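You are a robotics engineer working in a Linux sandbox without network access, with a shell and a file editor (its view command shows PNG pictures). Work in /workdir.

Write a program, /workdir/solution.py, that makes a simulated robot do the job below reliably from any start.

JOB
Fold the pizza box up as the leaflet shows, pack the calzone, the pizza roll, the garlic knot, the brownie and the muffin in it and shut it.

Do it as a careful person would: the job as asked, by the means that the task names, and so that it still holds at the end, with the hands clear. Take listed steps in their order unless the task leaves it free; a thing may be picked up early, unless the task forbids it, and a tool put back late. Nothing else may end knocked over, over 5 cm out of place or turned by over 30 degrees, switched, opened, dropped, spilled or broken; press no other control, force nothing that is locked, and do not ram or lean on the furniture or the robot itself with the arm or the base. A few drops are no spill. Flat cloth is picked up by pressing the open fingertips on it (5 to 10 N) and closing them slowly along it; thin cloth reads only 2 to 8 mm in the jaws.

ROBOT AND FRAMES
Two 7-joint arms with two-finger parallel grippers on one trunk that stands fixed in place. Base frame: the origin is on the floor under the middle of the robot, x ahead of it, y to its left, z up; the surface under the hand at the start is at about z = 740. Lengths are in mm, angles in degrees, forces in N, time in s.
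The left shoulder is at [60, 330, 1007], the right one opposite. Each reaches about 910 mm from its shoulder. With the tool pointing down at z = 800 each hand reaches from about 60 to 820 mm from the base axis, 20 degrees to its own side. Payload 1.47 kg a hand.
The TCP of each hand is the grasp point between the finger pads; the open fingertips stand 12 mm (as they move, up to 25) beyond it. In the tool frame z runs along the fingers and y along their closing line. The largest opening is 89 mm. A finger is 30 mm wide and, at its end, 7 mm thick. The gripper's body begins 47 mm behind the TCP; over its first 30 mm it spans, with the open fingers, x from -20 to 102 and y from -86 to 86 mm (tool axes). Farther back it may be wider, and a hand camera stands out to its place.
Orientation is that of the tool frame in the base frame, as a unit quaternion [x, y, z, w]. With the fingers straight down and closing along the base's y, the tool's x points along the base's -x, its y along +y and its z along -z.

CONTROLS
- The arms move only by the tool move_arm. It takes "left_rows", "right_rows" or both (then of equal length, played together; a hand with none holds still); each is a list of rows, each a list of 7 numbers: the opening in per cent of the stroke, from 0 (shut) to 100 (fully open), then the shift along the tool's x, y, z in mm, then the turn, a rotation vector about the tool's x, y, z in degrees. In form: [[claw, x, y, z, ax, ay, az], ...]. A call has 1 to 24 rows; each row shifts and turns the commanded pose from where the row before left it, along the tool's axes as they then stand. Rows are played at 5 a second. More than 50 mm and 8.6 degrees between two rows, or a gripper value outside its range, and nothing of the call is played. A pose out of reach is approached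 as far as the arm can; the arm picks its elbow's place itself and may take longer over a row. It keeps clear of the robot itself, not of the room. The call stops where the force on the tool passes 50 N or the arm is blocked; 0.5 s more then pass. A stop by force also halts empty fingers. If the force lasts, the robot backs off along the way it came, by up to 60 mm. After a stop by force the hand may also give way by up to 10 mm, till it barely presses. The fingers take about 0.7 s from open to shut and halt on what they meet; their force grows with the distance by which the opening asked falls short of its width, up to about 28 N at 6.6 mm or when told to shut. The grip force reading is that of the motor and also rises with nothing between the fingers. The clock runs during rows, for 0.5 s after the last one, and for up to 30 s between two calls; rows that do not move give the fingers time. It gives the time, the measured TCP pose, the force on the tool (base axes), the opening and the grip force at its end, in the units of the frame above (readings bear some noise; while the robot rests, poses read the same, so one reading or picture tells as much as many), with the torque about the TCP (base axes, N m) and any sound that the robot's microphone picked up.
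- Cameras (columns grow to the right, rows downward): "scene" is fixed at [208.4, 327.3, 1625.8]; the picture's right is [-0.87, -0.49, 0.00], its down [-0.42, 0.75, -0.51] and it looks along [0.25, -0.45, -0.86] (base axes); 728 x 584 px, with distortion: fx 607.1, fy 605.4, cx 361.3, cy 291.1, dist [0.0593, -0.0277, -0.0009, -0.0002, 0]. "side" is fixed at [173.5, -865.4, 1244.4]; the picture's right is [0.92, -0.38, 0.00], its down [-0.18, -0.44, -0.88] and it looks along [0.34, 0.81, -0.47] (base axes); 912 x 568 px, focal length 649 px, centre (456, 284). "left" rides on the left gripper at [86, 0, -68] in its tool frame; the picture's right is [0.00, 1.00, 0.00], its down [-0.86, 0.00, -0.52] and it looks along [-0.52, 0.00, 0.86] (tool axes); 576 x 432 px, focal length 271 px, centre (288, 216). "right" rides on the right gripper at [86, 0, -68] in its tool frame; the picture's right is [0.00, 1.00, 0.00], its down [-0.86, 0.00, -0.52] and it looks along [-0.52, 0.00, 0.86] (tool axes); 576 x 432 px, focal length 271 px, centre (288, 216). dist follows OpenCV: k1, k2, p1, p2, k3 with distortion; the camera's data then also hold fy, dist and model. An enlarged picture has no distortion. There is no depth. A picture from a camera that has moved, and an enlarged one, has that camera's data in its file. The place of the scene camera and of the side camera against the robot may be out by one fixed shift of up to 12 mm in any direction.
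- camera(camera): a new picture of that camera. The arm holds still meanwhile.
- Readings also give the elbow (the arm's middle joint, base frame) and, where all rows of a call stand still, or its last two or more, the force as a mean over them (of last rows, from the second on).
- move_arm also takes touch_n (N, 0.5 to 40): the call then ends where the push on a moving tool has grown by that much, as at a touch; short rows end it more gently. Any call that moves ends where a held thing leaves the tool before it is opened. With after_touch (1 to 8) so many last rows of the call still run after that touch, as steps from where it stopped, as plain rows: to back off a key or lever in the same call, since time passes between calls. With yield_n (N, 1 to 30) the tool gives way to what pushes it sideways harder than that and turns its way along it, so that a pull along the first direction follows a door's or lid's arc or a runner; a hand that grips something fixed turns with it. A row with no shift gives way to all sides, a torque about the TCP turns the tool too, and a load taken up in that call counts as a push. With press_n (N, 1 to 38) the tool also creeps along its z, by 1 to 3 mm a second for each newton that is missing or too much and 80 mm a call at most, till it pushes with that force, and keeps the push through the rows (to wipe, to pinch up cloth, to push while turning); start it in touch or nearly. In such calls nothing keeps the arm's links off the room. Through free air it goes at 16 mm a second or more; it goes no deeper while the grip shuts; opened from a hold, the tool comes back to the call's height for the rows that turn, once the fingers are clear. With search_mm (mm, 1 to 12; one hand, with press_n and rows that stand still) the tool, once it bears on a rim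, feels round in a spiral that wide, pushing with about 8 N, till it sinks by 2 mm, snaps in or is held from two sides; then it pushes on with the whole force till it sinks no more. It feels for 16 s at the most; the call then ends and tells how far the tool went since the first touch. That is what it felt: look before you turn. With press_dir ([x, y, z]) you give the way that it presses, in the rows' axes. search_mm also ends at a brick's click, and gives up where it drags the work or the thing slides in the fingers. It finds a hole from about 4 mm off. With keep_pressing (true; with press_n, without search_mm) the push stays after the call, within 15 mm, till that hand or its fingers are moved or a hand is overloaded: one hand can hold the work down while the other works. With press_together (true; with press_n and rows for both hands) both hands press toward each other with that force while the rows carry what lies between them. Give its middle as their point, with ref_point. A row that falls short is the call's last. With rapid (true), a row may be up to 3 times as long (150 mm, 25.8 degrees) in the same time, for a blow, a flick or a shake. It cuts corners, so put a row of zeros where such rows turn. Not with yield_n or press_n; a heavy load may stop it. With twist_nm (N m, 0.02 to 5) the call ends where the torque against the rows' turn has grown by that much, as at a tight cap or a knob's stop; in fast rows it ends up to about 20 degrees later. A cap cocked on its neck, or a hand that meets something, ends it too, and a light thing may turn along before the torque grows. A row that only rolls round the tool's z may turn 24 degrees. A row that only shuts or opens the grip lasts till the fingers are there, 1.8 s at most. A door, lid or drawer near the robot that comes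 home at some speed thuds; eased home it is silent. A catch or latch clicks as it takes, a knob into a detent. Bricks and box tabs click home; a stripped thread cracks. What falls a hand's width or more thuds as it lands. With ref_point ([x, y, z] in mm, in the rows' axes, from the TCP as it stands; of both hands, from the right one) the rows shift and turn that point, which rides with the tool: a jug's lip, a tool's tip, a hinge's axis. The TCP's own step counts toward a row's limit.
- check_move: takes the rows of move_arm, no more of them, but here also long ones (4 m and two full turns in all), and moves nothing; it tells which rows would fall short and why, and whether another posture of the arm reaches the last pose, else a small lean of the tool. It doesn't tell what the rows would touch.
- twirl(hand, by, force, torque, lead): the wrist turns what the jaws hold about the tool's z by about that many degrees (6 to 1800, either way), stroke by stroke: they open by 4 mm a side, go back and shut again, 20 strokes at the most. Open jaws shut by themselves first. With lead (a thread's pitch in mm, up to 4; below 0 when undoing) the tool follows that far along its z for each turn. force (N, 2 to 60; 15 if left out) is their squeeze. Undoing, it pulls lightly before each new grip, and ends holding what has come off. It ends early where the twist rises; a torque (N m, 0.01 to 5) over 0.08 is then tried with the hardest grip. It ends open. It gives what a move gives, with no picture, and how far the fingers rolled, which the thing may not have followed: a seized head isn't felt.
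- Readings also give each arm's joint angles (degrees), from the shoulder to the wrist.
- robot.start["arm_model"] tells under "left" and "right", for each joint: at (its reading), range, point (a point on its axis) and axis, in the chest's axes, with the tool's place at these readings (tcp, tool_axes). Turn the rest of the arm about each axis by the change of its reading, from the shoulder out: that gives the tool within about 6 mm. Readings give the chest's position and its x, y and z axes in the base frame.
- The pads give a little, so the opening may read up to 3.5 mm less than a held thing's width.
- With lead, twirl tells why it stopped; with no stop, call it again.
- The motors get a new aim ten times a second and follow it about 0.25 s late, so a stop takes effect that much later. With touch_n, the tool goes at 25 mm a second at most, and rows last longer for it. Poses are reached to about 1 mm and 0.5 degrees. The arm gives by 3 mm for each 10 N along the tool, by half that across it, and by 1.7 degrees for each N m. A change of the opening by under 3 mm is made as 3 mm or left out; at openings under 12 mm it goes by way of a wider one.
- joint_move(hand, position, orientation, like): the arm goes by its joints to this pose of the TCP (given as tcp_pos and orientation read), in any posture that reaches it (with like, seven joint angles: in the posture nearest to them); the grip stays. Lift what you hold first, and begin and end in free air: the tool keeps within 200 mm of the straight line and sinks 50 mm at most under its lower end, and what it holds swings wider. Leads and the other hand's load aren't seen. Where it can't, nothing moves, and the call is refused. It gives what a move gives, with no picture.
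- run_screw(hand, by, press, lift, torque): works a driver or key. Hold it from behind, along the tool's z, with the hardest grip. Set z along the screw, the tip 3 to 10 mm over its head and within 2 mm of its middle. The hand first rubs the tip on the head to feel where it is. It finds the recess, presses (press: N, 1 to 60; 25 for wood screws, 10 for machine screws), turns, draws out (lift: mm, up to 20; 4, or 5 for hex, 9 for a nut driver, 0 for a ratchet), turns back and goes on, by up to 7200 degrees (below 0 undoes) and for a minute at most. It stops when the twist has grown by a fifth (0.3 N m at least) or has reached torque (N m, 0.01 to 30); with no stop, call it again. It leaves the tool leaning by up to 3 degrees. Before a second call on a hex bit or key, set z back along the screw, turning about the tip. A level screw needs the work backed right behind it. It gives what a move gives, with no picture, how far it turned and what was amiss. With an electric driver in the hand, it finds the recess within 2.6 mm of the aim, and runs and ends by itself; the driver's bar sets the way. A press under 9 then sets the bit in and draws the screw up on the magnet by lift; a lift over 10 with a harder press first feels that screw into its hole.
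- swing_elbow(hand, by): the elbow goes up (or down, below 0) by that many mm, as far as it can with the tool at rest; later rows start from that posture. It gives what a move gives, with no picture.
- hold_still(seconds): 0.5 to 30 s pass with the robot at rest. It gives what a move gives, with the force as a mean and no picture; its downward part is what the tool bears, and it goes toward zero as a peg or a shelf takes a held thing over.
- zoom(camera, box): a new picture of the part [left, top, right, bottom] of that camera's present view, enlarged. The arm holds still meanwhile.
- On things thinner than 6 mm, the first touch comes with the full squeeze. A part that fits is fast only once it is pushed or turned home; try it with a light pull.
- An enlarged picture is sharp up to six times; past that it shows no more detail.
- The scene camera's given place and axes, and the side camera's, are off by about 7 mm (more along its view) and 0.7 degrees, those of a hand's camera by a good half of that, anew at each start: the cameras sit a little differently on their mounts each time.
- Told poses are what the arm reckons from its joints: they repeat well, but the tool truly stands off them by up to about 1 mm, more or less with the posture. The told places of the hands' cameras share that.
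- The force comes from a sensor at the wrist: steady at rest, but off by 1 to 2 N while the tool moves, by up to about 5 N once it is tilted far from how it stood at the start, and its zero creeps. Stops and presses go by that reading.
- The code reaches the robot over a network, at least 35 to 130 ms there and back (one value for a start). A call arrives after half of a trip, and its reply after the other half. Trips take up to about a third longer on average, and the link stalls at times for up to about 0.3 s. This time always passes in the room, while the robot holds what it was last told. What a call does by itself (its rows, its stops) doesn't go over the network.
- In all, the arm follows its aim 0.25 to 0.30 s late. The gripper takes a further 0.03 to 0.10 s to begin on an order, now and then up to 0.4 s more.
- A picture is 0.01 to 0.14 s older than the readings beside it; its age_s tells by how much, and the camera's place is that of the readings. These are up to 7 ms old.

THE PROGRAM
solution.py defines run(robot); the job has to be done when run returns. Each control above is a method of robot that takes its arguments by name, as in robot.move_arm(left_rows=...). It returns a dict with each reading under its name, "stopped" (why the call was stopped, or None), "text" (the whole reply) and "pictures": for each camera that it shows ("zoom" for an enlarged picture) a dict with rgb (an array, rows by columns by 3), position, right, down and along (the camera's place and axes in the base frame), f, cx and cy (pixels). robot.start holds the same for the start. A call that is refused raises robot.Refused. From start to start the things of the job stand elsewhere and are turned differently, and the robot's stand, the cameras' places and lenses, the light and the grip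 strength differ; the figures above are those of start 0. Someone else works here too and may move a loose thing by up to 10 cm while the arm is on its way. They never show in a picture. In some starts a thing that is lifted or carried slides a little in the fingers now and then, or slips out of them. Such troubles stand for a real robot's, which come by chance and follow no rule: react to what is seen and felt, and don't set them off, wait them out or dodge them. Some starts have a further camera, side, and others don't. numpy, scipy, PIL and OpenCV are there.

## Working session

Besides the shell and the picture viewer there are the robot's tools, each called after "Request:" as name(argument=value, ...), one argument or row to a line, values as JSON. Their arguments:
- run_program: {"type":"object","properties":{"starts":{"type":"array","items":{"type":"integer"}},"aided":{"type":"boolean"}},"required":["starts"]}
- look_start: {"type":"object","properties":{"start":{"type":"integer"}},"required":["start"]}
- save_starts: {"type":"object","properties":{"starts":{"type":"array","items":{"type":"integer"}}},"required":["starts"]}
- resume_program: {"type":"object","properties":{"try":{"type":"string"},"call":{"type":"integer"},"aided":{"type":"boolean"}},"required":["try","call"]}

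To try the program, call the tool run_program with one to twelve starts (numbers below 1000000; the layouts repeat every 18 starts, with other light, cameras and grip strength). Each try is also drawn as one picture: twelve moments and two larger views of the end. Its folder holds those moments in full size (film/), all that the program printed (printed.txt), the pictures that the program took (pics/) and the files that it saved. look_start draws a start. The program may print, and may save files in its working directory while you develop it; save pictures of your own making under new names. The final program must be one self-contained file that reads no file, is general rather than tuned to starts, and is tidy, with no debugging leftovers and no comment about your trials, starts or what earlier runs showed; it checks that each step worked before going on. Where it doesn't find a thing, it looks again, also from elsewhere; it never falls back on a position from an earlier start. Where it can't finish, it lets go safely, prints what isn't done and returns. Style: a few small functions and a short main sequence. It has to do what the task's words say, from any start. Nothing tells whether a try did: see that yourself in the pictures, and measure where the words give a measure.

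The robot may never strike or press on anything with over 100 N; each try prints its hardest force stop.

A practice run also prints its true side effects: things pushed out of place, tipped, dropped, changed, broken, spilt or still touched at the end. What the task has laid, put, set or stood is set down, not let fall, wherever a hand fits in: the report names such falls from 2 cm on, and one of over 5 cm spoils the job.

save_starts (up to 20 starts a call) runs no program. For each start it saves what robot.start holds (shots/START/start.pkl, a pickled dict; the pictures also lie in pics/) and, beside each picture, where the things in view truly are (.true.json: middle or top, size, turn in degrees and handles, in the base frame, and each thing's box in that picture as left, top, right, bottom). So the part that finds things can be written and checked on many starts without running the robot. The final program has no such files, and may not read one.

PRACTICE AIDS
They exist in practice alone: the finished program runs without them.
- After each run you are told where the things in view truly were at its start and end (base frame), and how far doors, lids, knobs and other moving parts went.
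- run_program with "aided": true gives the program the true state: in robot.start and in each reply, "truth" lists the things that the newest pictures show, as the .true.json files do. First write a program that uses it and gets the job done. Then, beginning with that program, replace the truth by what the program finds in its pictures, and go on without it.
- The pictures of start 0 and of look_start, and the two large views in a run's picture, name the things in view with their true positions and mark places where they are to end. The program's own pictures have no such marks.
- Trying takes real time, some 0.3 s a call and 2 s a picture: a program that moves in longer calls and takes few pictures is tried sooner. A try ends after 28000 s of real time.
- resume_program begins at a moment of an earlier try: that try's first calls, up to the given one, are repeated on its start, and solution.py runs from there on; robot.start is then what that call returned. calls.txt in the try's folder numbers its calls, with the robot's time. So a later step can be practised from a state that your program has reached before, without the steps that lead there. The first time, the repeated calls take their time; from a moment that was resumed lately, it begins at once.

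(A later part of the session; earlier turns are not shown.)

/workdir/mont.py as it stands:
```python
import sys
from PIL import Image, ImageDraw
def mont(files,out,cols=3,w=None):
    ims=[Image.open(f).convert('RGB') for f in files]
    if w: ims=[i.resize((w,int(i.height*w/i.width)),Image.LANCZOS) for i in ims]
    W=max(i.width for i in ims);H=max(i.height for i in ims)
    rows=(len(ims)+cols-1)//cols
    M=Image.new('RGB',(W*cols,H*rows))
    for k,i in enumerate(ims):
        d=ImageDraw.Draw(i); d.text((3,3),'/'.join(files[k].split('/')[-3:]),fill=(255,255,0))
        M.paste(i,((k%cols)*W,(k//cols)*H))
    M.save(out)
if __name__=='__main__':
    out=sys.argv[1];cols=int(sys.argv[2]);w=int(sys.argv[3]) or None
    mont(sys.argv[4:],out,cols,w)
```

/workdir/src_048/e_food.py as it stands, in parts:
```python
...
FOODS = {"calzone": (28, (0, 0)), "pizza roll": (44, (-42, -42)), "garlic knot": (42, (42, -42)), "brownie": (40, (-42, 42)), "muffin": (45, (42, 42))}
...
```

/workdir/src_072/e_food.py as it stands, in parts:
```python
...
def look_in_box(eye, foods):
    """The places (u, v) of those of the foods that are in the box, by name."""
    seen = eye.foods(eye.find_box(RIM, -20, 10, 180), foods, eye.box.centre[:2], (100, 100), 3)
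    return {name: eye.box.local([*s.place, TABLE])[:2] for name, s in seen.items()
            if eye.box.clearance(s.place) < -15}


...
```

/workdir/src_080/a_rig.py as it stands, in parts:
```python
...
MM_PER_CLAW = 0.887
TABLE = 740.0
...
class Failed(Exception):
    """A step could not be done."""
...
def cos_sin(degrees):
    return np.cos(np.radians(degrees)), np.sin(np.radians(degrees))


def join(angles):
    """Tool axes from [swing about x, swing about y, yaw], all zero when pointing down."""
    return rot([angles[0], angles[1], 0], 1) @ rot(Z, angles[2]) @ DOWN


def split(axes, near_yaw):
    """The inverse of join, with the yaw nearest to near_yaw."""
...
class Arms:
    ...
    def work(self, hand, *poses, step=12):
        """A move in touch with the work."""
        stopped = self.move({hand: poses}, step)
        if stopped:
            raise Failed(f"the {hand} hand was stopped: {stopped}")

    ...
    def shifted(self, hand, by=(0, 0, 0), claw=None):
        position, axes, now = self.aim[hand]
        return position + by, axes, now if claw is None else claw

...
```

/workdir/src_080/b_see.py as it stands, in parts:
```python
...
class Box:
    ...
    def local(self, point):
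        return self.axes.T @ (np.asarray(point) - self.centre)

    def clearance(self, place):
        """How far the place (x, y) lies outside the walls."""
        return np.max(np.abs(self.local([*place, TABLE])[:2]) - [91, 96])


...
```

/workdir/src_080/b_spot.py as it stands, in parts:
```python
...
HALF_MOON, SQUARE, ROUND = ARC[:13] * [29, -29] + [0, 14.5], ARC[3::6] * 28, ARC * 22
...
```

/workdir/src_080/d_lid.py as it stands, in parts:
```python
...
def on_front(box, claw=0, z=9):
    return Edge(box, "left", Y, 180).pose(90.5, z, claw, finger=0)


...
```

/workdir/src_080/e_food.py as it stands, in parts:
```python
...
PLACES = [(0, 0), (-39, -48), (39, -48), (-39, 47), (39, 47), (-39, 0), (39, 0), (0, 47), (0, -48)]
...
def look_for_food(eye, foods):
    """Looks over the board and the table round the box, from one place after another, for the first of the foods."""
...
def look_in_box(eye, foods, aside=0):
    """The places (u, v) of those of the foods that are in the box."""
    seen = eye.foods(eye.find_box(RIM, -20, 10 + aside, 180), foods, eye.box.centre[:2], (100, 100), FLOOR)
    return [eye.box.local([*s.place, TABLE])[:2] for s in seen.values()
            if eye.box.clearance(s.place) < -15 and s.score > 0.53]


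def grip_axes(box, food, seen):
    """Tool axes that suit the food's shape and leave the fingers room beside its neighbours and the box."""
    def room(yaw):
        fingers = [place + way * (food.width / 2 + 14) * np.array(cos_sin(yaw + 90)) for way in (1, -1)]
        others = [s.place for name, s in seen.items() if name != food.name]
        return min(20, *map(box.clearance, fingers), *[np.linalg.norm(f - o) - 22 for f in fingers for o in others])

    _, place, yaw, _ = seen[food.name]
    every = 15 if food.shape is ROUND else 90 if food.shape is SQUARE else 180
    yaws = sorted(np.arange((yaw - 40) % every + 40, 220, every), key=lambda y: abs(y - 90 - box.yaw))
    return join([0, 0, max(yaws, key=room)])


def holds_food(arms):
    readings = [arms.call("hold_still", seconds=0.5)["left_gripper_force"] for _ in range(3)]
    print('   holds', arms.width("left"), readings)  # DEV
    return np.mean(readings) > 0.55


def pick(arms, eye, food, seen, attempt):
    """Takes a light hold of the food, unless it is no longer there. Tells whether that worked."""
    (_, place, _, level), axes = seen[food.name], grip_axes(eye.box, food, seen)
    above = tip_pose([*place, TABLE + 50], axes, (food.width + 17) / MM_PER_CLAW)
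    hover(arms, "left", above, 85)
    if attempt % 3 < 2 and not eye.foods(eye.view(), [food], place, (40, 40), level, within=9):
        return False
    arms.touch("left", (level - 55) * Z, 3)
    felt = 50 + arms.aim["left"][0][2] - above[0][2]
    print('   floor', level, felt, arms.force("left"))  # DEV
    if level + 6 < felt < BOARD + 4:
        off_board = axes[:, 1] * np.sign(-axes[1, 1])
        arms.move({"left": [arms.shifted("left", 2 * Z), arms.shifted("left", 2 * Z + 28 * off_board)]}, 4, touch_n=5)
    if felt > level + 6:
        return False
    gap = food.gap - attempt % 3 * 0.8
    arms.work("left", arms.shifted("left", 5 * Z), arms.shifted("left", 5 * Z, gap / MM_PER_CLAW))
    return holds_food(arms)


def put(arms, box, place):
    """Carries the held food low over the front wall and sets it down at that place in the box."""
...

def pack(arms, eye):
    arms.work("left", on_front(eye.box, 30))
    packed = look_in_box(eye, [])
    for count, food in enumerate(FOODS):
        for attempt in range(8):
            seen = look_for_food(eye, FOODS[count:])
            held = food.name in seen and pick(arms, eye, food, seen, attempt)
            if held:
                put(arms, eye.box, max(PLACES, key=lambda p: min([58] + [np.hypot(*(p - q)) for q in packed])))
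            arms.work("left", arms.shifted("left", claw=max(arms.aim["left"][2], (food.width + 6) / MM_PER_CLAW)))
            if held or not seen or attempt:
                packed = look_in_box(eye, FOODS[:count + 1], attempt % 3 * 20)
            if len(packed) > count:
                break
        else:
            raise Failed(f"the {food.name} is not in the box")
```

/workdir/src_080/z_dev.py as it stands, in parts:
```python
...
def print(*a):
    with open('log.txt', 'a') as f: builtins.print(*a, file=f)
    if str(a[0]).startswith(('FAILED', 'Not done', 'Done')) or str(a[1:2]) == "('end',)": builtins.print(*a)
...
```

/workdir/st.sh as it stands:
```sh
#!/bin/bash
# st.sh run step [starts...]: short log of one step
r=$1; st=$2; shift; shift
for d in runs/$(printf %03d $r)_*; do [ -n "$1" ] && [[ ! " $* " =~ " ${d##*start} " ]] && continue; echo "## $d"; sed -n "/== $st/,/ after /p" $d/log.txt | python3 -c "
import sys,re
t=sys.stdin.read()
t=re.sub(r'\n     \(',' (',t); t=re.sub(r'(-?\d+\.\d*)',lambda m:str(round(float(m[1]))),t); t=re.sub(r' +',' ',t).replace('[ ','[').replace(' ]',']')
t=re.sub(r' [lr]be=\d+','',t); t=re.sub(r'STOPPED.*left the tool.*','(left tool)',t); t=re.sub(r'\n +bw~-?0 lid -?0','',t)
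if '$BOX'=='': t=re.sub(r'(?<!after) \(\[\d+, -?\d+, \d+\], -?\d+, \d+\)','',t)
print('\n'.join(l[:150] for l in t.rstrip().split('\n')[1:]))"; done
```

Request:
run_program(
  starts=[26,36,30,27,32,22],
  aided=true,
)

```text
start 26: the program ran to its end; ended at 141 s after 108 calls; force stops 0; side effects: pizza box left side is still touched; picture: runs/083_start26/film.png
truly, at the start (base frame, mm): pizza box middle [516.0, -141.0, 741.0], turned 166.0 degrees; calzone middle [330.0, 195.0, 764.0], turned -92.0 degrees; pizza box inside top [516.0, -142.0, 743.0], turned 166.0 degrees; pizza roll middle [432.0, 194.0, 763.0], turned -92.0 degrees; garlic knot middle [534.0, 190.0, 763.0], turned -92.0 degrees; brownie middle [378.0, 124.0, 763.0], turned -92.0 degrees; muffin middle [480.0, 120.0, 766.0], turned -92.0 degrees; pizza box right side middle [409.0, -115.0, 741.0], turned to 0.0 degrees (shut 90.0, open 0.0); pizza box right back ear middle [381.0, -226.0, 741.0], turned to 0.0 degrees (shut 90.0, open 0.0); pizza box back wall middle [489.0, -253.0, 741.0], turned to -0.0 degrees (shut 90.0, open 0.0); pizza box right front ear middle [437.0, 0.0, 741.0], turned to -0.0 degrees (shut 90.0, open 0.0); bread board middle [431.0, 158.0, 746.0], turned -92.0 degrees; dishtowel middle [677.0, 156.0, 768.0], its own corners [[634.0, 176.0, 741.0], [664.0, 237.0, 766.0], [632.0, 220.0, 768.0], [717.0, 38.0, 754.0]], 16% lying open; pizza box front wall middle [544.0, -28.0, 741.0], turned to -0.0 degrees (shut 90.0, open 0.0); pizza box wall top middle [549.0, -4.0, 741.0], turned to 0.0 degrees (shut 90.0, open 0.0); pizza box left side middle [624.0, -167.0, 741.0], turned to 0.0 degrees (shut 90.0, open 0.0)
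truly, at the end (base frame, mm): pizza box middle [430.0, -159.0, 742.0], turned 176.0 degrees; calzone middle [330.0, 195.0, 764.0], turned -92.0 degrees; pizza box inside top [430.0, -161.0, 743.0], turned 176.0 degrees; pizza roll middle [432.0, 194.0, 763.0], turned -92.0 degrees; garlic knot middle [534.0, 190.0, 763.0], turned -92.0 degrees; brownie middle [378.0, 124.0, 763.0], turned -92.0 degrees; muffin middle [480.0, 120.0, 766.0], turned -92.0 degrees; pizza box left side middle [518.0, -166.0, 763.0], turned to 90.0 degrees (shut 90.0, open 0.0); pizza box right side middle [337.0, -152.0, 763.0], turned to 79.6 degrees (shut 90.0, open 0.0); pizza box left back ear middle [510.0, -281.0, 763.0], turned to -1.2 degrees (shut 90.0, open 0.0); pizza box left front ear middle [528.0, -49.0, 763.0], turned to -1.1 degrees (shut 90.0, open 0.0); pizza box right back ear middle [328.0, -267.0, 762.0], turned to -1.2 degrees (shut 90.0, open 0.0); pizza box right front ear middle [346.0, -35.0, 763.0], turned to -1.2 degrees (shut 90.0, open 0.0); pizza box front wall middle [439.0, -44.0, 742.0], turned to 0.0 degrees (shut 90.0, open 0.0); pizza box back wall middle [421.0, -275.0, 742.0], turned to -0.0 degrees (shut 90.0, open 0.0); pizza box wall top middle [441.0, -19.0, 742.0], turned to -0.0 degrees (shut 90.0, open 0.0)
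truly, parts that move: pizza box right side turns from 90 (shut) to 0 (open) degrees: 0 at the start, -0.1 to 136.3 on the way, 79.6 at the end; pizza box right back ear turns from 90 (shut) to 0 (open) degrees: 0 at the start, -2.7 to 0.2 on the way, -1.2 at the end; pizza box back wall turns from 90 (shut) to 0 (open) degrees: -0 at the start, -0.1 to 1.6 on the way, -0 at the end; pizza box right front ear turns from 90 (shut) to 0 (open) degrees: -0 at the start, -2.5 to 0.2 on the way, -1.2 at the end; pizza box front wall turns from 90 (shut) to 0 (open) degrees: -0 at the start, -0 to 0.1 on the way, 0 at the end; pizza box wall top turns from 90 (shut) to 0 (open) degrees: 0 at the start, 0 to 0 on the way, -0 at the end; pizza box left side turns from 90 (shut) to 0 (open) degrees: 0 at the start, 0 to 135.7 on the way, 90 at the end; pizza box lid flap turns from 90 (shut) to 0 (open) degrees: 0 at the start, 0 to 0 on the way, 0 at the end
== end call 108 t 140.6

start 36: the program ran to its end; ended at 108 s after 78 calls; force stops 0; side effects: pizza box left side is still touched; picture: runs/083_start36/film.png
truly, at the start (base frame, mm): pizza box middle [493.0, -127.0, 741.0], turned 166.0 degrees; calzone middle [305.0, 168.0, 764.0], turned -72.0 degrees; pizza box inside top [493.0, -129.0, 743.0], turned 166.0 degrees; pizza roll middle [401.0, 203.0, 763.0], turned -72.0 degrees; garlic knot middle [498.0, 234.0, 763.0], turned -72.0 degrees; brownie middle [375.0, 119.0, 763.0], turned -72.0 degrees; muffin middle [472.0, 150.0, 766.0], turned -72.0 degrees; bread board middle [413.0, 169.0, 746.0], turned -72.0 degrees; pizza box right side middle [386.0, -100.0, 741.0], turned to 0.0 degrees (shut 90.0, open 0.0); pizza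 box right back ear middle [358.0, -212.0, 741.0], turned to 0.0 degrees (shut 90.0, open 0.0); dishtowel middle [677.0, 156.0, 768.0], its own corners [[634.0, 176.0, 741.0], [664.0, 237.0, 766.0], [632.0, 220.0, 768.0], [717.0, 38.0, 754.0]], 16% lying open; pizza box right front ear middle [415.0, 14.0, 741.0], turned to -0.0 degrees (shut 90.0, open 0.0); pizza box back wall middle [465.0, -239.0, 741.0], turned to -0.0 degrees (shut 90.0, open 0.0); pizza box front wall middle [521.0, -15.0, 741.0], turned to -0.0 degrees (shut 90.0, open 0.0); pizza box right lid wing middle [340.0, -325.0, 741.0], turned to 0.0 degrees (shut 90.0, open 0.0); pizza box inner wall middle [533.0, 33.0, 741.0], turned to 0.0 degrees (shut 90.0, open 0.0)
truly, at the end (base frame, mm): pizza box middle [427.0, -160.0, 742.0], turned 175.0 degrees; calzone middle [305.0, 168.0, 764.0], turned -72.0 degrees; pizza box inside top [427.0, -161.0, 743.0], turned 175.0 degrees; pizza roll middle [401.0, 203.0, 763.0], turned -72.0 degrees; garlic knot middle [498.0, 234.0, 763.0], turned -72.0 degrees; brownie middle [375.0, 119.0, 763.0], turned -72.0 degrees; muffin middle [472.0, 150.0, 766.0], turned -72.0 degrees; pizza box left side middle [516.0, -167.0, 764.0], turned to 89.8 degrees (shut 90.0, open 0.0); pizza box right side middle [335.0, -152.0, 763.0], turned to 80.1 degrees (shut 90.0, open 0.0); pizza box left front ear middle [526.0, -50.0, 763.0], turned to -0.9 degrees (shut 90.0, open 0.0); pizza box left back ear middle [507.0, -282.0, 763.0], turned to -1.0 degrees (shut 90.0, open 0.0); pizza box right front ear middle [344.0, -35.0, 763.0], turned to -1.1 degrees (shut 90.0, open 0.0); pizza box right back ear middle [325.0, -267.0, 763.0], turned to -1.1 degrees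 (shut 90.0, open 0.0); pizza box front wall middle [437.0, -44.0, 742.0], turned to 0.1 degrees (shut 90.0, open 0.0); pizza box back wall middle [418.0, -275.0, 742.0], turned to -0.1 degrees (shut 90.0, open 0.0); pizza box wall top middle [439.0, -20.0, 742.0], turned to -0.0 degrees (shut 90.0, open 0.0)
truly, parts that move: pizza box right side turns from 90 (shut) to 0 (open) degrees: 0 at the start, 0 to 137 on the way, 80.1 at the end; pizza box right back ear turns from 90 (shut) to 0 (open) degrees: 0 at the start, -3.7 to 0.1 on the way, -1.1 at the end; pizza box right front ear turns from 90 (shut) to 0 (open) degrees: -0 at the start, -3.5 to -0 on the way, -1.1 at the end; pizza box back wall turns from 90 (shut) to 0 (open) degrees: -0 at the start, -0.1 to 0.4 on the way, -0.1 at the end; pizza box front wall turns from 90 (shut) to 0 (open) degrees: -0 at the start, -0 to 0.1 on the way, 0.1 at the end; pizza box right lid wing turns from 90 (shut) to 0 (open) degrees: 0 at the start, 0 to 0 on the way, 0 at the end; pizza box inner wall turns from 90 (shut) to 0 (open) degrees: 0 at the start, 0 to 0 on the way, -0 at the end; pizza box lid flap turns from 90 (shut) to 0 (open) degrees: 0 at the start, 0 to 0 on the way, 0 at the end
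== end call 78 t 108.2

start 30: the program ran to its end; ended at 172 s after 133 calls; force stops 0; side effects: pizza box left side is still touched; picture: runs/083_start30/film.png
truly, at the start (base frame, mm): pizza box middle [486.0, -98.0, 741.0], turned 175.0 degrees; calzone middle [319.0, 189.0, 764.0], turned -85.0 degrees; pizza box inside top [486.0, -99.0, 743.0], turned 175.0 degrees; pizza roll middle [420.0, 201.0, 763.0], turned -85.0 degrees; garlic knot middle [522.0, 210.0, 763.0], turned -85.0 degrees; brownie middle [375.0, 125.0, 763.0], turned -85.0 degrees; muffin middle [477.0, 133.0, 766.0], turned -85.0 degrees; pizza box right side middle [376.0, -87.0, 741.0], turned to 0.0 degrees (shut 90.0, open 0.0); pizza box front wall middle [497.0, 18.0, 741.0], turned to -0.0 degrees (shut 90.0, open 0.0); pizza box back wall middle [475.0, -213.0, 741.0], turned to -0.0 degrees (shut 90.0, open 0.0); pizza box right front ear middle [387.0, 30.0, 741.0], turned to -0.0 degrees (shut 90.0, open 0.0); pizza box wall top middle [499.0, 43.0, 741.0], turned to 0.0 degrees (shut 90.0, open 0.0); pizza box left side middle [596.0, -108.0, 741.0], turned to 0.0 degrees (shut 90.0, open 0.0); pizza box right back ear middle [365.0, -202.0, 741.0], turned to 0.0 degrees (shut 90.0, open 0.0); pizza box inner wall middle [501.0, 67.0, 741.0], turned to 0.0 degrees (shut 90.0, open 0.0); pizza box left front ear middle [607.0, 10.0, 741.0], turned to -0.0 degrees (shut 90.0, open 0.0)
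truly, at the end (base frame, mm): pizza box middle [437.0, -162.0, 741.0], turned 175.0 degrees; calzone middle [319.0, 189.0, 764.0], turned -85.0 degrees; pizza box inside top [437.0, -164.0, 743.0], turned 175.0 degrees; pizza roll middle [420.0, 201.0, 763.0], turned -85.0 degrees; garlic knot middle [522.0, 210.0, 763.0], turned -85.0 degrees; brownie middle [375.0, 125.0, 763.0], turned -85.0 degrees; muffin middle [477.0, 133.0, 766.0], turned -85.0 degrees; pizza box left side middle [526.0, -170.0, 763.0], turned to 89.7 degrees (shut 90.0, open 0.0); pizza box right side middle [345.0, -154.0, 763.0], turned to 79.9 degrees (shut 90.0, open 0.0); pizza box left back ear middle [517.0, -284.0, 763.0], turned to -1.2 degrees (shut 90.0, open 0.0); pizza box left front ear middle [537.0, -52.0, 763.0], turned to -1.2 degrees (shut 90.0, open 0.0); pizza box right back ear middle [334.0, -268.0, 762.0], turned to -1.2 degrees (shut 90.0, open 0.0); pizza box right front ear middle [355.0, -36.0, 763.0], turned to -1.2 degrees (shut 90.0, open 0.0); pizza box front wall middle [447.0, -46.0, 742.0], turned to 0.0 degrees (shut 90.0, open 0.0); pizza box back wall middle [427.0, -277.0, 742.0], turned to -0.0 degrees (shut 90.0, open 0.0); pizza box wall top middle [450.0, -22.0, 742.0], turned to -0.0 degrees (shut 90.0, open 0.0)
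truly, parts that move: pizza box right side turns from 90 (shut) to 0 (open) degrees: 0 at the start, 0 to 136.6 on the way, 79.9 at the end; pizza box front wall turns from 90 (shut) to 0 (open) degrees: -0 at the start, -0 to 0.1 on the way, 0 at the end; pizza box back wall turns from 90 (shut) to 0 (open) degrees: -0 at the start, -0.1 to 0.5 on the way, -0 at the end; pizza box right front ear turns from 90 (shut) to 0 (open) degrees: -0 at the start, -3.1 to 0.1 on the way, -1.2 at the end; pizza box wall top turns from 90 (shut) to 0 (open) degrees: 0 at the start, 0 to 0 on the way, -0 at the end; pizza box left side turns from 90 (shut) to 0 (open) degrees: 0 at the start, 0 to 134.9 on the way, 89.7 at the end; pizza box right back ear turns from 90 (shut) to 0 (open) degrees: 0 at the start, -3.2 to 0.1 on the way, -1.2 at the end; pizza box inner wall turns from 90 (shut) to 0 (open) degrees: 0 at the start, 0 to 0 on the way, -0 at the end
== end call 133 t 172.4

start 27: the program ran to its end; ended at 109 s after 78 calls; force stops 0; side effects: pizza box left side is still touched; picture: runs/083_start27/film.png
truly, at the start (base frame, mm): pizza box middle [476.0, -153.0, 741.0], turned 150.0 degrees; calzone middle [341.0, 186.0, 764.0], turned -85.0 degrees; pizza box inside top [475.0, -155.0, 743.0], turned 150.0 degrees; pizza roll middle [442.0, 198.0, 763.0], turned -85.0 degrees; garlic knot middle [543.0, 207.0, 763.0], turned -85.0 degrees; brownie middle [397.0, 122.0, 763.0], turned -85.0 degrees; muffin middle [499.0, 131.0, 766.0], turned -85.0 degrees; pizza box right side middle [381.0, -97.0, 741.0], turned to 0.0 degrees (shut 90.0, open 0.0); pizza box back wall middle [418.0, -253.0, 741.0], turned to -0.0 degrees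 (shut 90.0, open 0.0); pizza box right back ear middle [323.0, -196.0, 741.0], turned to 0.0 degrees (shut 90.0, open 0.0); bread board middle [445.0, 162.0, 746.0], turned -85.0 degrees; pizza box left side middle [572.0, -209.0, 741.0], turned to 0.0 degrees (shut 90.0, open 0.0); pizza box front wall middle [535.0, -53.0, 741.0], turned to -0.0 degrees (shut 90.0, open 0.0); pizza box left back ear middle [513.0, -308.0, 741.0], turned to 0.0 degrees (shut 90.0, open 0.0); pizza box right front ear middle [441.0, 4.0, 741.0], turned to -0.0 degrees (shut 90.0, open 0.0); pizza box wall top middle [548.0, -32.0, 741.0], turned to 0.0 degrees (shut 90.0, open 0.0)
truly, at the end (base frame, mm): pizza box middle [429.0, -157.0, 742.0], turned 175.0 degrees; calzone middle [341.0, 186.0, 764.0], turned -85.0 degrees; pizza box inside top [429.0, -159.0, 743.0], turned 175.0 degrees; pizza roll middle [442.0, 198.0, 763.0], turned -85.0 degrees; garlic knot middle [543.0, 207.0, 763.0], turned -85.0 degrees; brownie middle [397.0, 122.0, 763.0], turned -85.0 degrees; muffin middle [499.0, 131.0, 766.0], turned -85.0 degrees; pizza box left side middle [517.0, -165.0, 763.0], turned to 89.8 degrees (shut 90.0, open 0.0); pizza box right side middle [336.0, -149.0, 763.0], turned to 79.9 degrees (shut 90.0, open 0.0); pizza box left back ear middle [507.0, -280.0, 763.0], turned to -0.9 degrees (shut 90.0, open 0.0); pizza box left front ear middle [528.0, -48.0, 763.0], turned to -0.9 degrees (shut 90.0, open 0.0); pizza box right back ear middle [325.0, -263.0, 762.0], turned to -1.1 degrees (shut 90.0, open 0.0); pizza box right front ear middle [346.0, -31.0, 763.0], turned to -1.1 degrees (shut 90.0, open 0.0); pizza box back wall middle [418.0, -272.0, 741.0], turned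 to -0.0 degrees (shut 90.0, open 0.0); pizza box front wall middle [439.0, -42.0, 742.0], turned to 0.1 degrees (shut 90.0, open 0.0); pizza box wall top middle [441.0, -17.0, 742.0], turned to 0.0 degrees (shut 90.0, open 0.0)
truly, parts that move: pizza box right side turns from 90 (shut) to 0 (open) degrees: 0 at the start, 0 to 136.6 on the way, 79.9 at the end; pizza box back wall turns from 90 (shut) to 0 (open) degrees: -0 at the start, -0.1 to 0.4 on the way, -0 at the end; pizza box right back ear turns from 90 (shut) to 0 (open) degrees: 0 at the start, -3.2 to 0.1 on the way, -1.1 at the end; pizza box left side turns from 90 (shut) to 0 (open) degrees: 0 at the start, 0 to 136.9 on the way, 89.8 at the end; pizza box front wall turns from 90 (shut) to 0 (open) degrees: -0 at the start, -0 to 0.1 on the way, 0.1 at the end; pizza box left back ear turns from 90 (shut) to 0 (open) degrees: 0 at the start, -5.2 to 0 on the way, -0.9 at the end; pizza box right front ear turns from 90 (shut) to 0 (open) degrees: -0 at the start, -3 to 0.1 on the way, -1.1 at the end; pizza box wall top turns from 90 (shut) to 0 (open) degrees: 0 at the start, 0 to 0 on the way, 0 at the end
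== end call 78 t 109.3

start 32: the program ran to its end; ended at 107 s after 79 calls; force stops 0; side effects: pizza box left side is still touched; picture: runs/083_start32/film.png
truly, at the start (base frame, mm): pizza box middle [438.0, -112.0, 741.0], turned 158.0 degrees; calzone middle [317.0, 218.0, 764.0], turned -94.0 degrees; pizza box inside top [437.0, -114.0, 743.0], turned 158.0 degrees; pizza roll middle [419.0, 215.0, 763.0], turned -94.0 degrees; garlic knot middle [520.0, 209.0, 763.0], turned -94.0 degrees; brownie middle [363.0, 147.0, 763.0], turned -94.0 degrees; muffin middle [465.0, 140.0, 766.0], turned -94.0 degrees; pizza box front wall middle [482.0, -5.0, 741.0], turned to -0.0 degrees (shut 90.0, open 0.0); dishtowel middle [677.0, 156.0, 768.0], its own corners [[634.0, 176.0, 741.0], [664.0, 237.0, 766.0], [632.0, 220.0, 768.0], [717.0, 38.0, 754.0]], 16% lying open; pizza box wall top middle [491.0, 18.0, 741.0], turned to 0.0 degrees (shut 90.0, open 0.0); bread board middle [416.0, 179.0, 746.0], turned -94.0 degrees; pizza box left side middle [541.0, -154.0, 741.0], turned to 0.0 degrees (shut 90.0, open 0.0); pizza box right side middle [336.0, -71.0, 741.0], turned to 0.0 degrees (shut 90.0, open 0.0); pizza box inner wall middle [500.0, 41.0, 741.0], turned to 0.0 degrees (shut 90.0, open 0.0); pizza box left front ear middle [585.0, -45.0, 741.0], turned to -0.0 degrees (shut 90.0, open 0.0); pizza box right front ear middle [380.0, 39.0, 741.0], turned to -0.0 degrees (shut 90.0, open 0.0)
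truly, at the end (base frame, mm): pizza box middle [429.0, -157.0, 741.0], turned 175.0 degrees; pizza box inside top [429.0, -159.0, 743.0], turned 175.0 degrees; pizza roll middle [419.0, 215.0, 763.0], turned -94.0 degrees; brownie middle [363.0, 147.0, 763.0], turned -94.0 degrees; pizza box left side middle [518.0, -164.0, 763.0], turned to 89.8 degrees (shut 90.0, open 0.0); pizza box right side middle [337.0, -150.0, 763.0], turned to 79.9 degrees (shut 90.0, open 0.0); pizza box left back ear middle [509.0, -279.0, 763.0], turned to -0.9 degrees (shut 90.0, open 0.0); pizza box left front ear middle [528.0, -47.0, 763.0], turned to -0.9 degrees (shut 90.0, open 0.0); pizza box right back ear middle [327.0, -264.0, 762.0], turned to -1.1 degrees (shut 90.0, open 0.0); pizza box right front ear middle [346.0, -32.0, 762.0], turned to -1.1 degrees (shut 90.0, open 0.0); pizza box back wall middle [420.0, -272.0, 741.0], turned to 0.0 degrees (shut 90.0, open 0.0); pizza box front wall middle [439.0, -42.0, 741.0], turned to 0.0 degrees (shut 90.0, open 0.0); pizza box wall top middle [441.0, -17.0, 742.0], turned to -0.0 degrees (shut 90.0, open 0.0); pizza box inner wall middle [443.0, 7.0, 742.0], turned to -0.0 degrees (shut 90.0, open 0.0); pizza box leaflet middle [718.0, -219.0, 873.0], turned -92.0 degrees; pizza box left lid wing middle [511.0, -394.0, 742.0], turned to 0.0 degrees (shut 90.0, open 0.0)
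truly, parts that move: pizza box front wall turns from 90 (shut) to 0 (open) degrees: -0 at the start, -0 to 0.1 on the way, 0 at the end; pizza box wall top turns from 90 (shut) to 0 (open) degrees: 0 at the start, 0 to 0 on the way, -0 at the end; pizza box left side turns from 90 (shut) to 0 (open) degrees: 0 at the start, 0 to 136.6 on the way, 89.8 at the end; pizza box right side turns from 90 (shut) to 0 (open) degrees: 0 at the start, 0 to 136.7 on the way, 79.9 at the end; pizza box inner wall turns from 90 (shut) to 0 (open) degrees: 0 at the start, 0 to 0 on the way, -0 at the end; pizza box left front ear turns from 90 (shut) to 0 (open) degrees: -0 at the start, -4.7 to -0 on the way, -0.9 at the end; pizza box right front ear turns from 90 (shut) to 0 (open) degrees: -0 at the start, -3.1 to -0 on the way, -1.1 at the end; pizza box lid flap turns from 90 (shut) to 0 (open) degrees: 0 at the start, 0 to 0 on the way, 0 at the end
== end call 79 t 107.0

start 22: the program ran to its end; ended at 110 s after 78 calls; force stops 0; side effects: pizza box left side is still touched; picture: runs/083_start22/film.png
truly, at the start (base frame, mm): pizza box middle [351.0, -175.0, 741.0], turned -179.0 degrees; calzone middle [315.0, 192.0, 764.0], turned -89.0 degrees; pizza box inside top [351.0, -176.0, 743.0], turned -179.0 degrees; pizza roll middle [417.0, 196.0, 763.0], turned -89.0 degrees; garlic knot middle [519.0, 197.0, 763.0], turned -89.0 degrees; brownie middle [367.0, 123.0, 763.0], turned -89.0 degrees; muffin middle [469.0, 125.0, 766.0], turned -89.0 degrees; pizza box left front ear middle [459.0, -54.0, 741.0], turned to -0.0 degrees (shut 90.0, open 0.0); pizza box left side middle [462.0, -172.0, 741.0], turned to 0.0 degrees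 (shut 90.0, open 0.0); pizza box front wall middle [349.0, -59.0, 741.0], turned to -0.0 degrees (shut 90.0, open 0.0); pizza box wall top middle [348.0, -34.0, 741.0], turned to 0.0 degrees (shut 90.0, open 0.0); pizza box inner wall middle [348.0, -9.0, 741.0], turned to 0.0 degrees (shut 90.0, open 0.0); pizza box right front ear middle [238.0, -59.0, 741.0], turned to -0.0 degrees (shut 90.0, open 0.0); bread board middle [417.0, 160.0, 746.0], turned -89.0 degrees; pizza box left back ear middle [464.0, -287.0, 741.0], turned to 0.0 degrees (shut 90.0, open 0.0); pizza box right side middle [240.0, -177.0, 741.0], turned to 0.0 degrees (shut 90.0, open 0.0)
truly, at the end (base frame, mm): pizza box middle [431.0, -157.0, 742.0], turned 175.0 degrees; calzone middle [315.0, 192.0, 764.0], turned -89.0 degrees; pizza box inside top [430.0, -159.0, 743.0], turned 175.0 degrees; garlic knot middle [519.0, 197.0, 763.0], turned -89.0 degrees; brownie middle [367.0, 123.0, 763.0], turned -89.0 degrees; muffin middle [469.0, 125.0, 766.0], turned -89.0 degrees; pizza box left side middle [519.0, -165.0, 763.0], turned to 89.7 degrees (shut 90.0, open 0.0); pizza box right side middle [338.0, -150.0, 763.0], turned to 80.1 degrees (shut 90.0, open 0.0); pizza box left back ear middle [510.0, -279.0, 763.0], turned to -1.2 degrees (shut 90.0, open 0.0); pizza box right back ear middle [328.0, -264.0, 762.0], turned to -1.1 degrees (shut 90.0, open 0.0); pizza box left front ear middle [530.0, -47.0, 763.0], turned to -1.2 degrees (shut 90.0, open 0.0); pizza box right front ear middle [347.0, -32.0, 763.0], turned to -1.1 degrees (shut 90.0, open 0.0); pizza box back wall middle [421.0, -273.0, 742.0], turned to -0.0 degrees (shut 90.0, open 0.0); pizza box front wall middle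 [440.0, -42.0, 742.0], turned to 0.1 degrees (shut 90.0, open 0.0); pizza box wall top middle [442.0, -17.0, 742.0], turned to -0.0 degrees (shut 90.0, open 0.0); pizza box inner wall middle [444.0, 7.0, 742.0], turned to -0.0 degrees (shut 90.0, open 0.0)
truly, parts that move: pizza box left front ear turns from 90 (shut) to 0 (open) degrees: -0 at the start, -2.2 to -0 on the way, -1.2 at the end; pizza box left side turns from 90 (shut) to 0 (open) degrees: 0 at the start, 0 to 135.4 on the way, 89.7 at the end; pizza box front wall turns from 90 (shut) to 0 (open) degrees: -0 at the start, -0 to 0.1 on the way, 0.1 at the end; pizza box wall top turns from 90 (shut) to 0 (open) degrees: 0 at the start, 0 to 0 on the way, -0 at the end; pizza box inner wall turns from 90 (shut) to 0 (open) degrees: 0 at the start, 0 to 0 on the way, -0 at the end; pizza box right front ear turns from 90 (shut) to 0 (open) degrees: -0 at the start, -3.6 to 0.1 on the way, -1.1 at the end; pizza box left back ear turns from 90 (shut) to 0 (open) degrees: 0 at the start, -2.2 to 0 on the way, -1.2 at the end; pizza box right side turns from 90 (shut) to 0 (open) degrees: 0 at the start, 0 to 137 on the way, 80.1 at the end
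== end call 78 t 110.2
```

```bash
cd /workdir && for d in runs/083_*; do echo "## $d"; python3 - $d/log.txt <<'E'
import sys,re
t=open(sys.argv[1]).read()
t=re.sub(r'\n     \(',' (',t)
for l in t.split('\n'):
    if l.startswith('== raise'): print('\n ',l[3:18],end=': ')
    m=re.match(r'(arc \S+|pried|over|jam) .* F \[(.*?)\] w.*\) ?(.*)',l)
    if m:
        F=[round(float(x)) for x in m[2].split()]; a=re.findall(r'[lr]s=(\d+)',m[3])
        print(m[1].replace('arc ',''),'F',abs(F[0]),'/'.join(a),end=' | ')
    if re.search('FAILED|STOPPED|SHORT',l): print(l[:90],end=' | ')
print()
E
done
```

```text
## runs/083_start22

  raise_far_wall : 1.1 F 9 2 | 6.9 F 11 9 | 11.5 F 12 13 | 17.2 F 13 24 | 22.5 F 13 32 | 28.0 F 13 40 | pried F 0 15 | over F 8 135 | 
  raise_near_wall: -0.2 F 13 85 | 0.9 F 12 86 | 7.3 F 9 9/89 | 12.1 F 11 14/89 | 17.6 F 13 24/89 | 24.5 F 13 34/89 | 30.5 F 14 89/44 | pried F 0 17/89 | over F 9 90/136 | 
## runs/083_start26

  raise_far_wall : 0.8 F 10  | 6.3 F 12 4 | 12.8 F 12 5/2 | 18.2 F 14 7/3 | 23.2 F 16 11/4 | 28.2 F 18 5/13 | STOPPED stopped in row 4 (left hand): the held thing left the tool; the commanded pose is  | pried F 0  | over F 0  | 1.0 F 11 2 | 6.1 F 12 8 | 11.3 F 13 12 | 17.7 F 13 22 | 23.5 F 12 33 | 28.5 F 13 41 | pried F 0 16 | over F 8 135 | 
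  raise_near_wall: -0.2 F 14 85 | 1.2 F 11 2/86 | 7.7 F 9 9/89 | 13.0 F 11 13/90 | 17.9 F 13 20/90 | 24.4 F 13 33/89 | 30.3 F 14 89/43 | pried F 0 17/88 | STOPPED stopped in row 3 (right hand): the held thing left the tool; the commanded pose is | over F 8 90/135 | 
## runs/083_start27

  raise_far_wall : 0.4 F 12  | 5.6 F 12 8 | 10.7 F 14 12 | 16.5 F 14 18 | 22.6 F 12 32 | 27.6 F 13 40 | pried F 0 15 | over F 10 136 | 
  raise_near_wall: -0.2 F 14 85 | 1.0 F 11 2/86 | 7.4 F 9 9/89 | 12.7 F 11 14/89 | 17.4 F 13 22/90 | 24.6 F 13 34/89 | 30.0 F 14 89/43 | pried F 0 17/88 | over F 9 90/136 | 
## runs/083_start30

  raise_far_wall : 0.9 F 12 2 | 6.2 F 12 8 | 11.1 F 14 12 | 17.2 F 14 17 | 20.1 F 0 8 | pried F 0 8 | over F 7 134 | 
  raise_near_wall: 0.0 F 14 85 | 1.3 F 11 2/86 | 7.2 F 10 8/89 | 12.3 F 12 13/90 | STOPPED stopped in row 4 (right hand): the held thing left the tool; the commanded pose is | 21.2 F 0 85 | pried F 0 84 | over F 0 90 | -0.1 F 14 85 | 1.5 F 11 2/86 | 8.1 F 10 10/89 | 12.3 F 12 14/89 | 18.7 F 13 24/90 | 25.3 F 0 89/5 | pried F 1 5/89 | jam F 0 91/17 | -0.4 F 13 17/83 | 1.1 F 11 19/83 | 9.3 F 7 31/87 | 13.8 F 7 38/87 | 17.9 F 7 45/88 | 22.7 F 7 54/88 | 26.7 F 6 64/88 | pried F 0 30/87 | over F 8 90/135 | 
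## runs/083_start32

  raise_far_wall : 0.1 F 11  | 5.3 F 12 8 | 11.2 F 14 12 | 16.9 F 14 18 | 22.5 F 12 32 | 28.0 F 12 41 | pried F 0 16 | over F 9 135 | 
  raise_near_wall: -0.2 F 13 85 | 1.7 F 11 2/86 | 8.0 F 8 8/89 | 12.3 F 11 12/90 | 17.9 F 12 19/90 | 23.7 F 13 32/90 | 29.9 F 14 90/42 | pried F 0 16/88 | STOPPED stopped in row 3 (right hand): the held thing left the tool; the commanded pose is | over F 9 90/136 | 
## runs/083_start36

  raise_far_wall : 1.1 F 12 2 | 6.1 F 12 8 | 11.7 F 14 13 | 17.4 F 14 19 | 23.2 F 12 33 | 28.6 F 12 42 | pried F 0 16 | over F 8 135 | 
  raise_near_wall: -0.1 F 13 86 | 1.5 F 11 2/86 | 8.1 F 10 10/89 | 13.1 F 12 14/89 | 18.1 F 12 24/89 | 24.9 F 14 35/89 | 31.0 F 14 89/46 | pried F 0 18/88 | over F 9 90/136 | 
```

```bash
cd /workdir && BOX=1 ./st.sh 83 raise_far_wall 26 | cut -c1-130 | head -14;  BOX=1 ./st.sh 83 raise_far_wall 36 | cut -c1-130 | head -5; cat zm.sh
```

```text
## runs/083_start26
 find [516 -140 -13] share 1 ('err', array([0 , 0, 1]))
arc 1 p [102 -2 26] e [5 -2 1] F [10 0 0] w 55 O [-5 0 11] ([512, -142, 741], 166, 0) 
arc 6 p [101 -3 31] e [7 -3 1] F [12 1 -1] w 55 O [-7 1 14] ([511, -142, 743], 166, 1) ls=4
arc 13 p [99 -2 39] e [6 -2 2] F [12 -1 0] w 55 O [-7 0 14] ([508, -141, 745], 166, 3) ls=5 rs=2
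arc 18 p [98 -3 45] e [8 -3 2] F [14 0 0] w 56 O [-7 0 14] ([507, -141, 747], 166, 3) ls=7 rs=3
arc 23 p [97 -4 51] e [9 -4 3] F [16 0 0] w 56 O [-8 1 15] ([506, -141, 748], 166, 4) ls=11 rs=4
arc 28 p [95 -4 57] e [10 -4 3] F [18 1 0] w 56 O [-8 1 16] ([504, -141, 749], 166, 5) rs=5 ls=13 bw=2
(left tool)
pried p [113 0 42] e [0 0 -1] F [0 0 0] w 53 O [0 1 2] ([505, -141, 741], 166, 0) 
over p [49 0 46] e [1 0 0] F [0 0 0] w 31 O [0 0 1] ([505, -141, 741], 166, 0) 
 find [505 -141 -14] share 1 ('err', array([0, 0, 0]))
 find [504 -141 -14] share 1 ('err', array([0, 0 , 0]))
arc 1 p [103 -2 26] e [6 -2 2] F [11 1 0] w 55 O [-6 0 11] ([502, -142, 741], 165, 0) ls=2
## runs/083_start36
 find [492 -128 -14] share 1 ('err', array([-1, 0, 0]))
arc 1 p [104 -2 26] e [7 -2 2] F [12 0 -1] w 55 O [-7 1 12] ([490, -128, 741], 165, 0) ls=2
arc 6 p [103 -3 31] e [8 -3 1] F [12 0 -1] w 55 O [-8 2 12] ([489, -128, 742], 165, 0) ls=8
arc 12 p [102 -3 38] e [8 -3 1] F [14 0 -2] w 56 O [-10 2 13] ([488, -128, 743], 165, 1) ls=13
#!/bin/bash
# montage of zooms of last run: zm.sh cols width [first last] [run]
d=${5:-$(ls -d runs/*|tail -1)}
fs=($(ls $d/pics/*zoom.png)); n=${#fs[@]}; a=${3:-0}; b=${4:-$n}
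python3 mont.py v/a.png $1 $2 ${fs[@]:$a:$((b-a))}
```

```bash
cd /workdir && python3 - <<'E'
p='src/e_food.py'; s=open(p).read()
a=s.index("def grip_axes"); b=s.index("def holds_food")
s=s[:a]+'''def best_grip(box, food, seen):
    """The yaw that suits the food's shape and leaves the fingers most room beside the box and the rest; that room."""
    def room(yaw):
        fingers = [place + way * (food.width / 2 + 14) * np.array(cos_sin(yaw + 90)) for way in (1, -1)]
        others = [s.place for name, s in seen.items() if name != food.name]
        return min(20, *map(box.clearance, fingers), *[np.linalg.norm(f - o) - 22 for f in fingers for o in others])

    _, place, yaw, _ = seen[food.name]
    every = 15 if food.shape is ROUND else 90 if food.shape is SQUARE else 180
    yaws = sorted(np.arange((yaw - 40) % every + 40, 220, every), key=lambda y: abs(y - 90 - box.yaw))
    return max(yaws, key=room), max(map(room, yaws))


'''+s[b:]
s=s.replace('''def pick(arms, eye, food, seen, attempt):
    """Takes a light hold of the food, unless it is no longer there. Tells whether that worked."""
    (_, place, _, level), axes = seen[food.name], grip_axes(eye.box, food, seen)
''','''def pick(arms, eye, food, sighting, yaw, attempt):
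    """Takes a light hold of the food, unless it is no longer there. Tells whether that worked."""
    (_, place, _, level), axes = sighting, join([0, 0, yaw])
''')
a=s.index("def pack(")
s=s[:a]+'''def pack_first(arms, eye, waiting, packed):
    """Tries to add the first waiting food to the packed ones, whose places it brings up to date."""
    food = waiting[0]
    for attempt in range(4):
        seen, held = look_for_food(eye, waiting), False
        if food.name in seen:
            yaw, room = best_grip(eye.box, food, seen)
            if room < 3 and len(waiting) > 1:
                return
            held = pick(arms, eye, food, seen[food.name], yaw, attempt)
        if held:
            put(arms, eye.box, max(PLACES, key=lambda p: min([58] + [np.hypot(*(p - q)) for q in packed.values()])))
        arms.work("left", arms.shifted("left", claw=max(arms.aim["left"][2], (food.width + 6) / MM_PER_CLAW)))
        if held or not seen or attempt:
            packed.update(look_in_box(eye, [f for f in FOODS if f is food or f.name in packed], attempt % 3 * 20))
        if food.name in packed:
            return


def pack(arms, eye):
    """Packs the foods in their order; one that cannot be taken now waits for the others."""
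    arms.work("left", on_front(eye.box, 30))
    waiting, packed = FOODS, look_in_box(eye, [])
    for _ in range(12):
        pack_first(arms, eye, waiting, packed)
        waiting = [food for food in waiting[1:] + waiting[:1] if food.name not in packed]
        if not waiting:
            return
    raise Failed("not in the box: " + ", ".join(food.name for food in waiting))
'''
s=s.replace('''    """The places (u, v) of those of the foods that are in the box."""''','''    """The places (u, v) of those of the foods that are in the box, by name."""''')
s=s.replace('''    return [eye.box.local([*s.place, TABLE])[:2] for s in seen.values()
            if eye.box.clearance(s.place) < -15 and s.score > 0.53]''','''    return {name: eye.box.local([*s.place, TABLE])[:2] for name, s in seen.items()
            if eye.box.clearance(s.place) < -15 and s.score > 0.53}''')
open(p,'w').write(s)
E
grep -h "foods" runs/080_start33/log.txt | cut -c1-170 | head -20
```

```text
    foods 180 
    foods 183 zone 0.87 [ 3. -1.] 0 | roll 0.86 [ 1. -1.] | knot 0.75 [-2. -4.] | wnie 0.81 [-1.  0.] 0 | ffin 0.85 [ 0. -1.]
    foods 185 zone 0.75 [ 0. -2.] 0
    foods 196 zone 0.85 [-1. -0.] -1
    foods 199 roll 0.86 [ 1. -1.] | knot 0.75 [-1. -4.] | wnie 0.82 [-1.  0.] 0 | ffin 0.85 [-1. -1.]
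    foods 201 roll 0.63 [0. 2.]
    foods 212 zone 0.84 [-1. -0.] -1 | roll 0.82 [1. 1.]
    foods 215 knot 0.77 [-1. -3.] | wnie 0.82 [0. 0.] 0 | ffin 0.85 [ 0. -1.]
    foods 217 knot 0.62 [1. 1.]
    foods 228 zone 0.85 [-1. -0.] -1 | roll 0.80 [1. 2.] | knot 0.66 [-2.  1.]
    foods 231 wnie 0.83 [-1.  0.] 0 | ffin 0.85 [-1. -1.]
    foods 233 wnie 0.51 [ 1. -2.] -5
    foods 247 zone 0.79 [-1.  0.] -1 | roll 0.80 [2. 1.] | knot 0.67 [-1.  0.] | wnie 0.81 [-1.  0.] -1
    foods 250 ffin 0.85 [-1. -1.]
    foods 252 ffin 0.83 [0. 1.]
    foods 262 zone 0.83 [-2. -0.] -1 | roll 0.80 [1. 1.] | knot 0.67 [-2. -0.] | wnie 0.82 [-1. -0.] -1 | ffin 0.83 [-1. -2.]
```

```bash
cd /workdir && for t in tilted up rolled bent tuck upright hinge; do echo -n "$t: "; for d in runs/079_* runs/080_*; do sed -n '/== raise_back_wall/,$p' $d/log.txt | grep "^$t " | sed 's/.* w \([0-9.]*\) .*/\1/' | tr '\n' ' '; done; echo; done; echo; for t in low "turn" ; do echo -n "$t: "; for d in runs/080_*; do sed -n '/== raise_front_wall/,/== lock/p' $d/log.txt | grep "^$t " | tail -1 | sed 's/.* w \([0-9.]*\) .*/\1/' | tr '\n' ' '; done; echo; done; grep -c "left the tool" runs/079_*/log.txt runs/080_*/log.txt | tr '\n' ' '; for d in runs/079_* runs/080_*; do awk '/^==/{s=$2} /left the tool/{match($0,/\((left|right) hand/); printf "%s:%s ", s, substr($0,RSTART+1,1)}' $d/log.txt; echo; done
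```

```text
tilted: 9.4 9.4 9.2 9.2 9.3 9.2 9.1 9.2 9.1 9.3 9.2 9.2 9.2 9.2 9.4 9.1 9.7 
up: 2.9 3.1 3.2 3.1 3.2 3.2 3.1 3.1 3.1 3.1 3.2 3.3 3.1 3.2 2.7 3.0 3.2 
rolled: 3.2 3.2 3.1 3.1 3.2 3.2 3.1 3.1 3.2 3.2 3.2 3.2 3.1 3.1 3.1 3.1 3.1 3.1 3.1 3.1 3.2 3.2 3.3 3.3 3.1 3.1 3.2 3.2 3.1 3.1 3.0 3.0 3.2 3.2 
bent: 2.9 2.7 2.7 2.9 2.9 2.7 3.1 2.8 2.9 2.8 3.2 2.9 3.1 2.8 2.7 2.7 2.8 
tuck: 7.6 7.4 7.7 7.6 7.7 7.7 7.7 7.6 7.2 8.1 7.6 7.7 7.5 7.6 7.6 7.6 
upright: 7.6 7.4 8.0 7.6 7.7 7.7 7.7 8.1 7.2 7.8 7.6 7.7 7.5 7.6 7.6 7.6 
hinge: 7.6 7.4 7.7 7.6 7.7 7.7 7.7 7.6 7.2 7.8 7.6 7.7 7.5 7.6 7.6 7.6 

low: 3.1 2.8 2.9 3.1 3.2 3.3 3.1 3.2 2.7 2.7 3.2 
turn: 3.1 2.8 3.1 3.1 3.2 3.3 3.1 3.2 3.1 3.0 3.2 
runs/079_start19/log.txt:4 runs/079_start20/log.txt:3 runs/079_start24/log.txt:2 runs/079_start28/log.txt:0 runs/079_start44/log.txt:2 runs/079_start57/log.txt:2 runs/080_start27/log.txt:2 runs/080_start30/log.txt:1 runs/080_start32/log.txt:2 runs/080_start33/log.txt:6 runs/080_start34/log.txt:2 runs/080_start35/log.txt:4 runs/080_start36/log.txt:1 runs/080_start41/log.txt:4 runs/080_start42/log.txt:3 runs/080_start43/log.txt:3 runs/080_start46/log.txt:2 runs/080_start47/log.txt:1 lock_front_wall:l lock_front_wall:l lock_front_wall:l pack:l 
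lock_front_wall:l lock_front_wall:l lock_front_wall:l 
lock_front_wall:l lock_front_wall:l 

lock_front_wall:l lock_front_wall:l 
lock_front_wall:l pack:l 
raise_near_wall:r lock_front_wall:l 
raise_near_wall:r 
lock_front_wall:l lock_front_wall:l 
lock_front_wall:l lock_front_wall:l pack:l pack:l pack:l pack:l 
lock_front_wall:l lock_front_wall:l 
raise_near_wall:r lock_front_wall:l lock_front_wall:l pack:l 
lock_front_wall:l 
lock_front_wall:l lock_front_wall:l lock_front_wall:l pack:l 
raise_near_wall:r lock_front_wall:l lock_front_wall:l 
lock_front_wall:l lock_front_wall:l pack:l 
lock_front_wall:l lock_front_wall:l 
lock_front_wall:l 
```

```bash
cd /workdir && for d in runs/079_start19 runs/079_start57 runs/080_start33 runs/080_start35 runs/080_start41; do echo "## $d"; sed -n '/== pack/,/== tuck/p' $d/log.txt | grep -E "holds|carried|left the tool" | sed 's/STOPPED stopped in \(row [0-9]*\).*/LEFT \1/; s/  */ /g' | tr '\n' ';'; echo; done
```

```text
## runs/079_start19
 holds 27.4 [7.7, 7.2, 7.5]; carried 27.4 7.7 [ 0.3 0. -0.6]; holds 39.2 [1.4, 1.8, 1.9]; carried 39.2 1.5 [ 0.4 -0.2 -0.3]; holds 40.7 [7.3, 7.5, 7.1]; carried 40.7 7.7 [ 0.2 -0.5 0.1];LEFT row 2; holds 33.8 [1.8, 2.0, 2.1]; carried 33.8 3.0 [ 0. -0.1 -0.3]; holds 40.0 [1.5, 1.9, 1.7]; carried 40.0 1.7 [-0.1 -0.7 0. ];
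## runs/079_start57
 holds 27.5 [5.2, 4.9, 5.3]; carried 27.5 4.9 [ 0.1 0.7 -0.5]; holds 40.5 [1.1, 1.9, 1.6]; carried 40.0 1.0 [-0.1 0.3 -0.2]; holds 41.7 [6.0, 4.9, 4.9]; carried 41.7 5.2 [ 0.2 0.4 -0.3]; holds 34.9 [2.9, 3.3, 2.6]; carried 34.9 3.1 [ 0. 0.5 -0.4];LEFT row 2; holds 41.1 [1.2, 1.3, 1.0]; carried 41.1 1.3 [ 0.2 0.6 -0.3];
## runs/080_start33
 holds 27.6 [5.4, 5.4, 5.3]; carried 27.6 5.7 [ 0.3 -0.2 -0.4]; holds 40.1 [1.3, 1.0, 1.1]; carried 40.1 2.0 [ 0.1 -0.1 -0.1]; holds 40.8 [3.8, 4.3, 3.9]; carried 40.8 3.3 [ 0.3 -0.3 0. ];LEFT row 2;LEFT row 2;LEFT row 2; holds 34.8 [1.7, 2.1, 1.8];LEFT row 8; carried 34.8 1.6 [ 0.7 -0.3 -0.1]; holds 41.3 [0.4, 0.4, 1.0]; carried 41.3 0.7 [ 0.6 -0.5 -0.1];
## runs/080_start35
 holds 27.2 [6.6, 7.4, 7.2]; carried 27.2 7.8 [ 0.1 0.2 -0.6];LEFT row 2; holds 39.6 [1.7, 2.0, 1.9]; carried 39.6 2.1 [ 0.5 0.4 -0.5]; holds 40.4 [3.9, 4.4, 3.7]; carried 40.4 3.7 [ 0.2 0.1 -0.3]; holds 35.2 [2.5, 3.1, 2.9]; carried 35.2 2.7 [ 0.5 0.2 -0.5]; holds 40.8 [1.1, 1.2, 1.1]; carried 40.8 0.8 [ 0.7 0.1 -0.1];
## runs/080_start41
 holds 27.5 [9.2, 9.7, 9.4]; carried 27.5 9.9 [ 0. -0.5 -0.2]; holds 40.1 [1.5, 1.2, 1.3]; carried 40.1 0.7 [ 0.1 -0.5 0.2]; holds 41.5 [7.0, 7.0, 6.8]; carried 41.1 7.1 [-0.2 -0.2 0.4]; holds 36.0 [2.4, 2.6, 2.1]; carried 36.0 1.8 [-0.1 0. -0.1]; holds 41.1 [3.6, 1.5, 1.3];LEFT row 1; carried 41.1 0.9 [-0.4 0.1 -0.2];
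```

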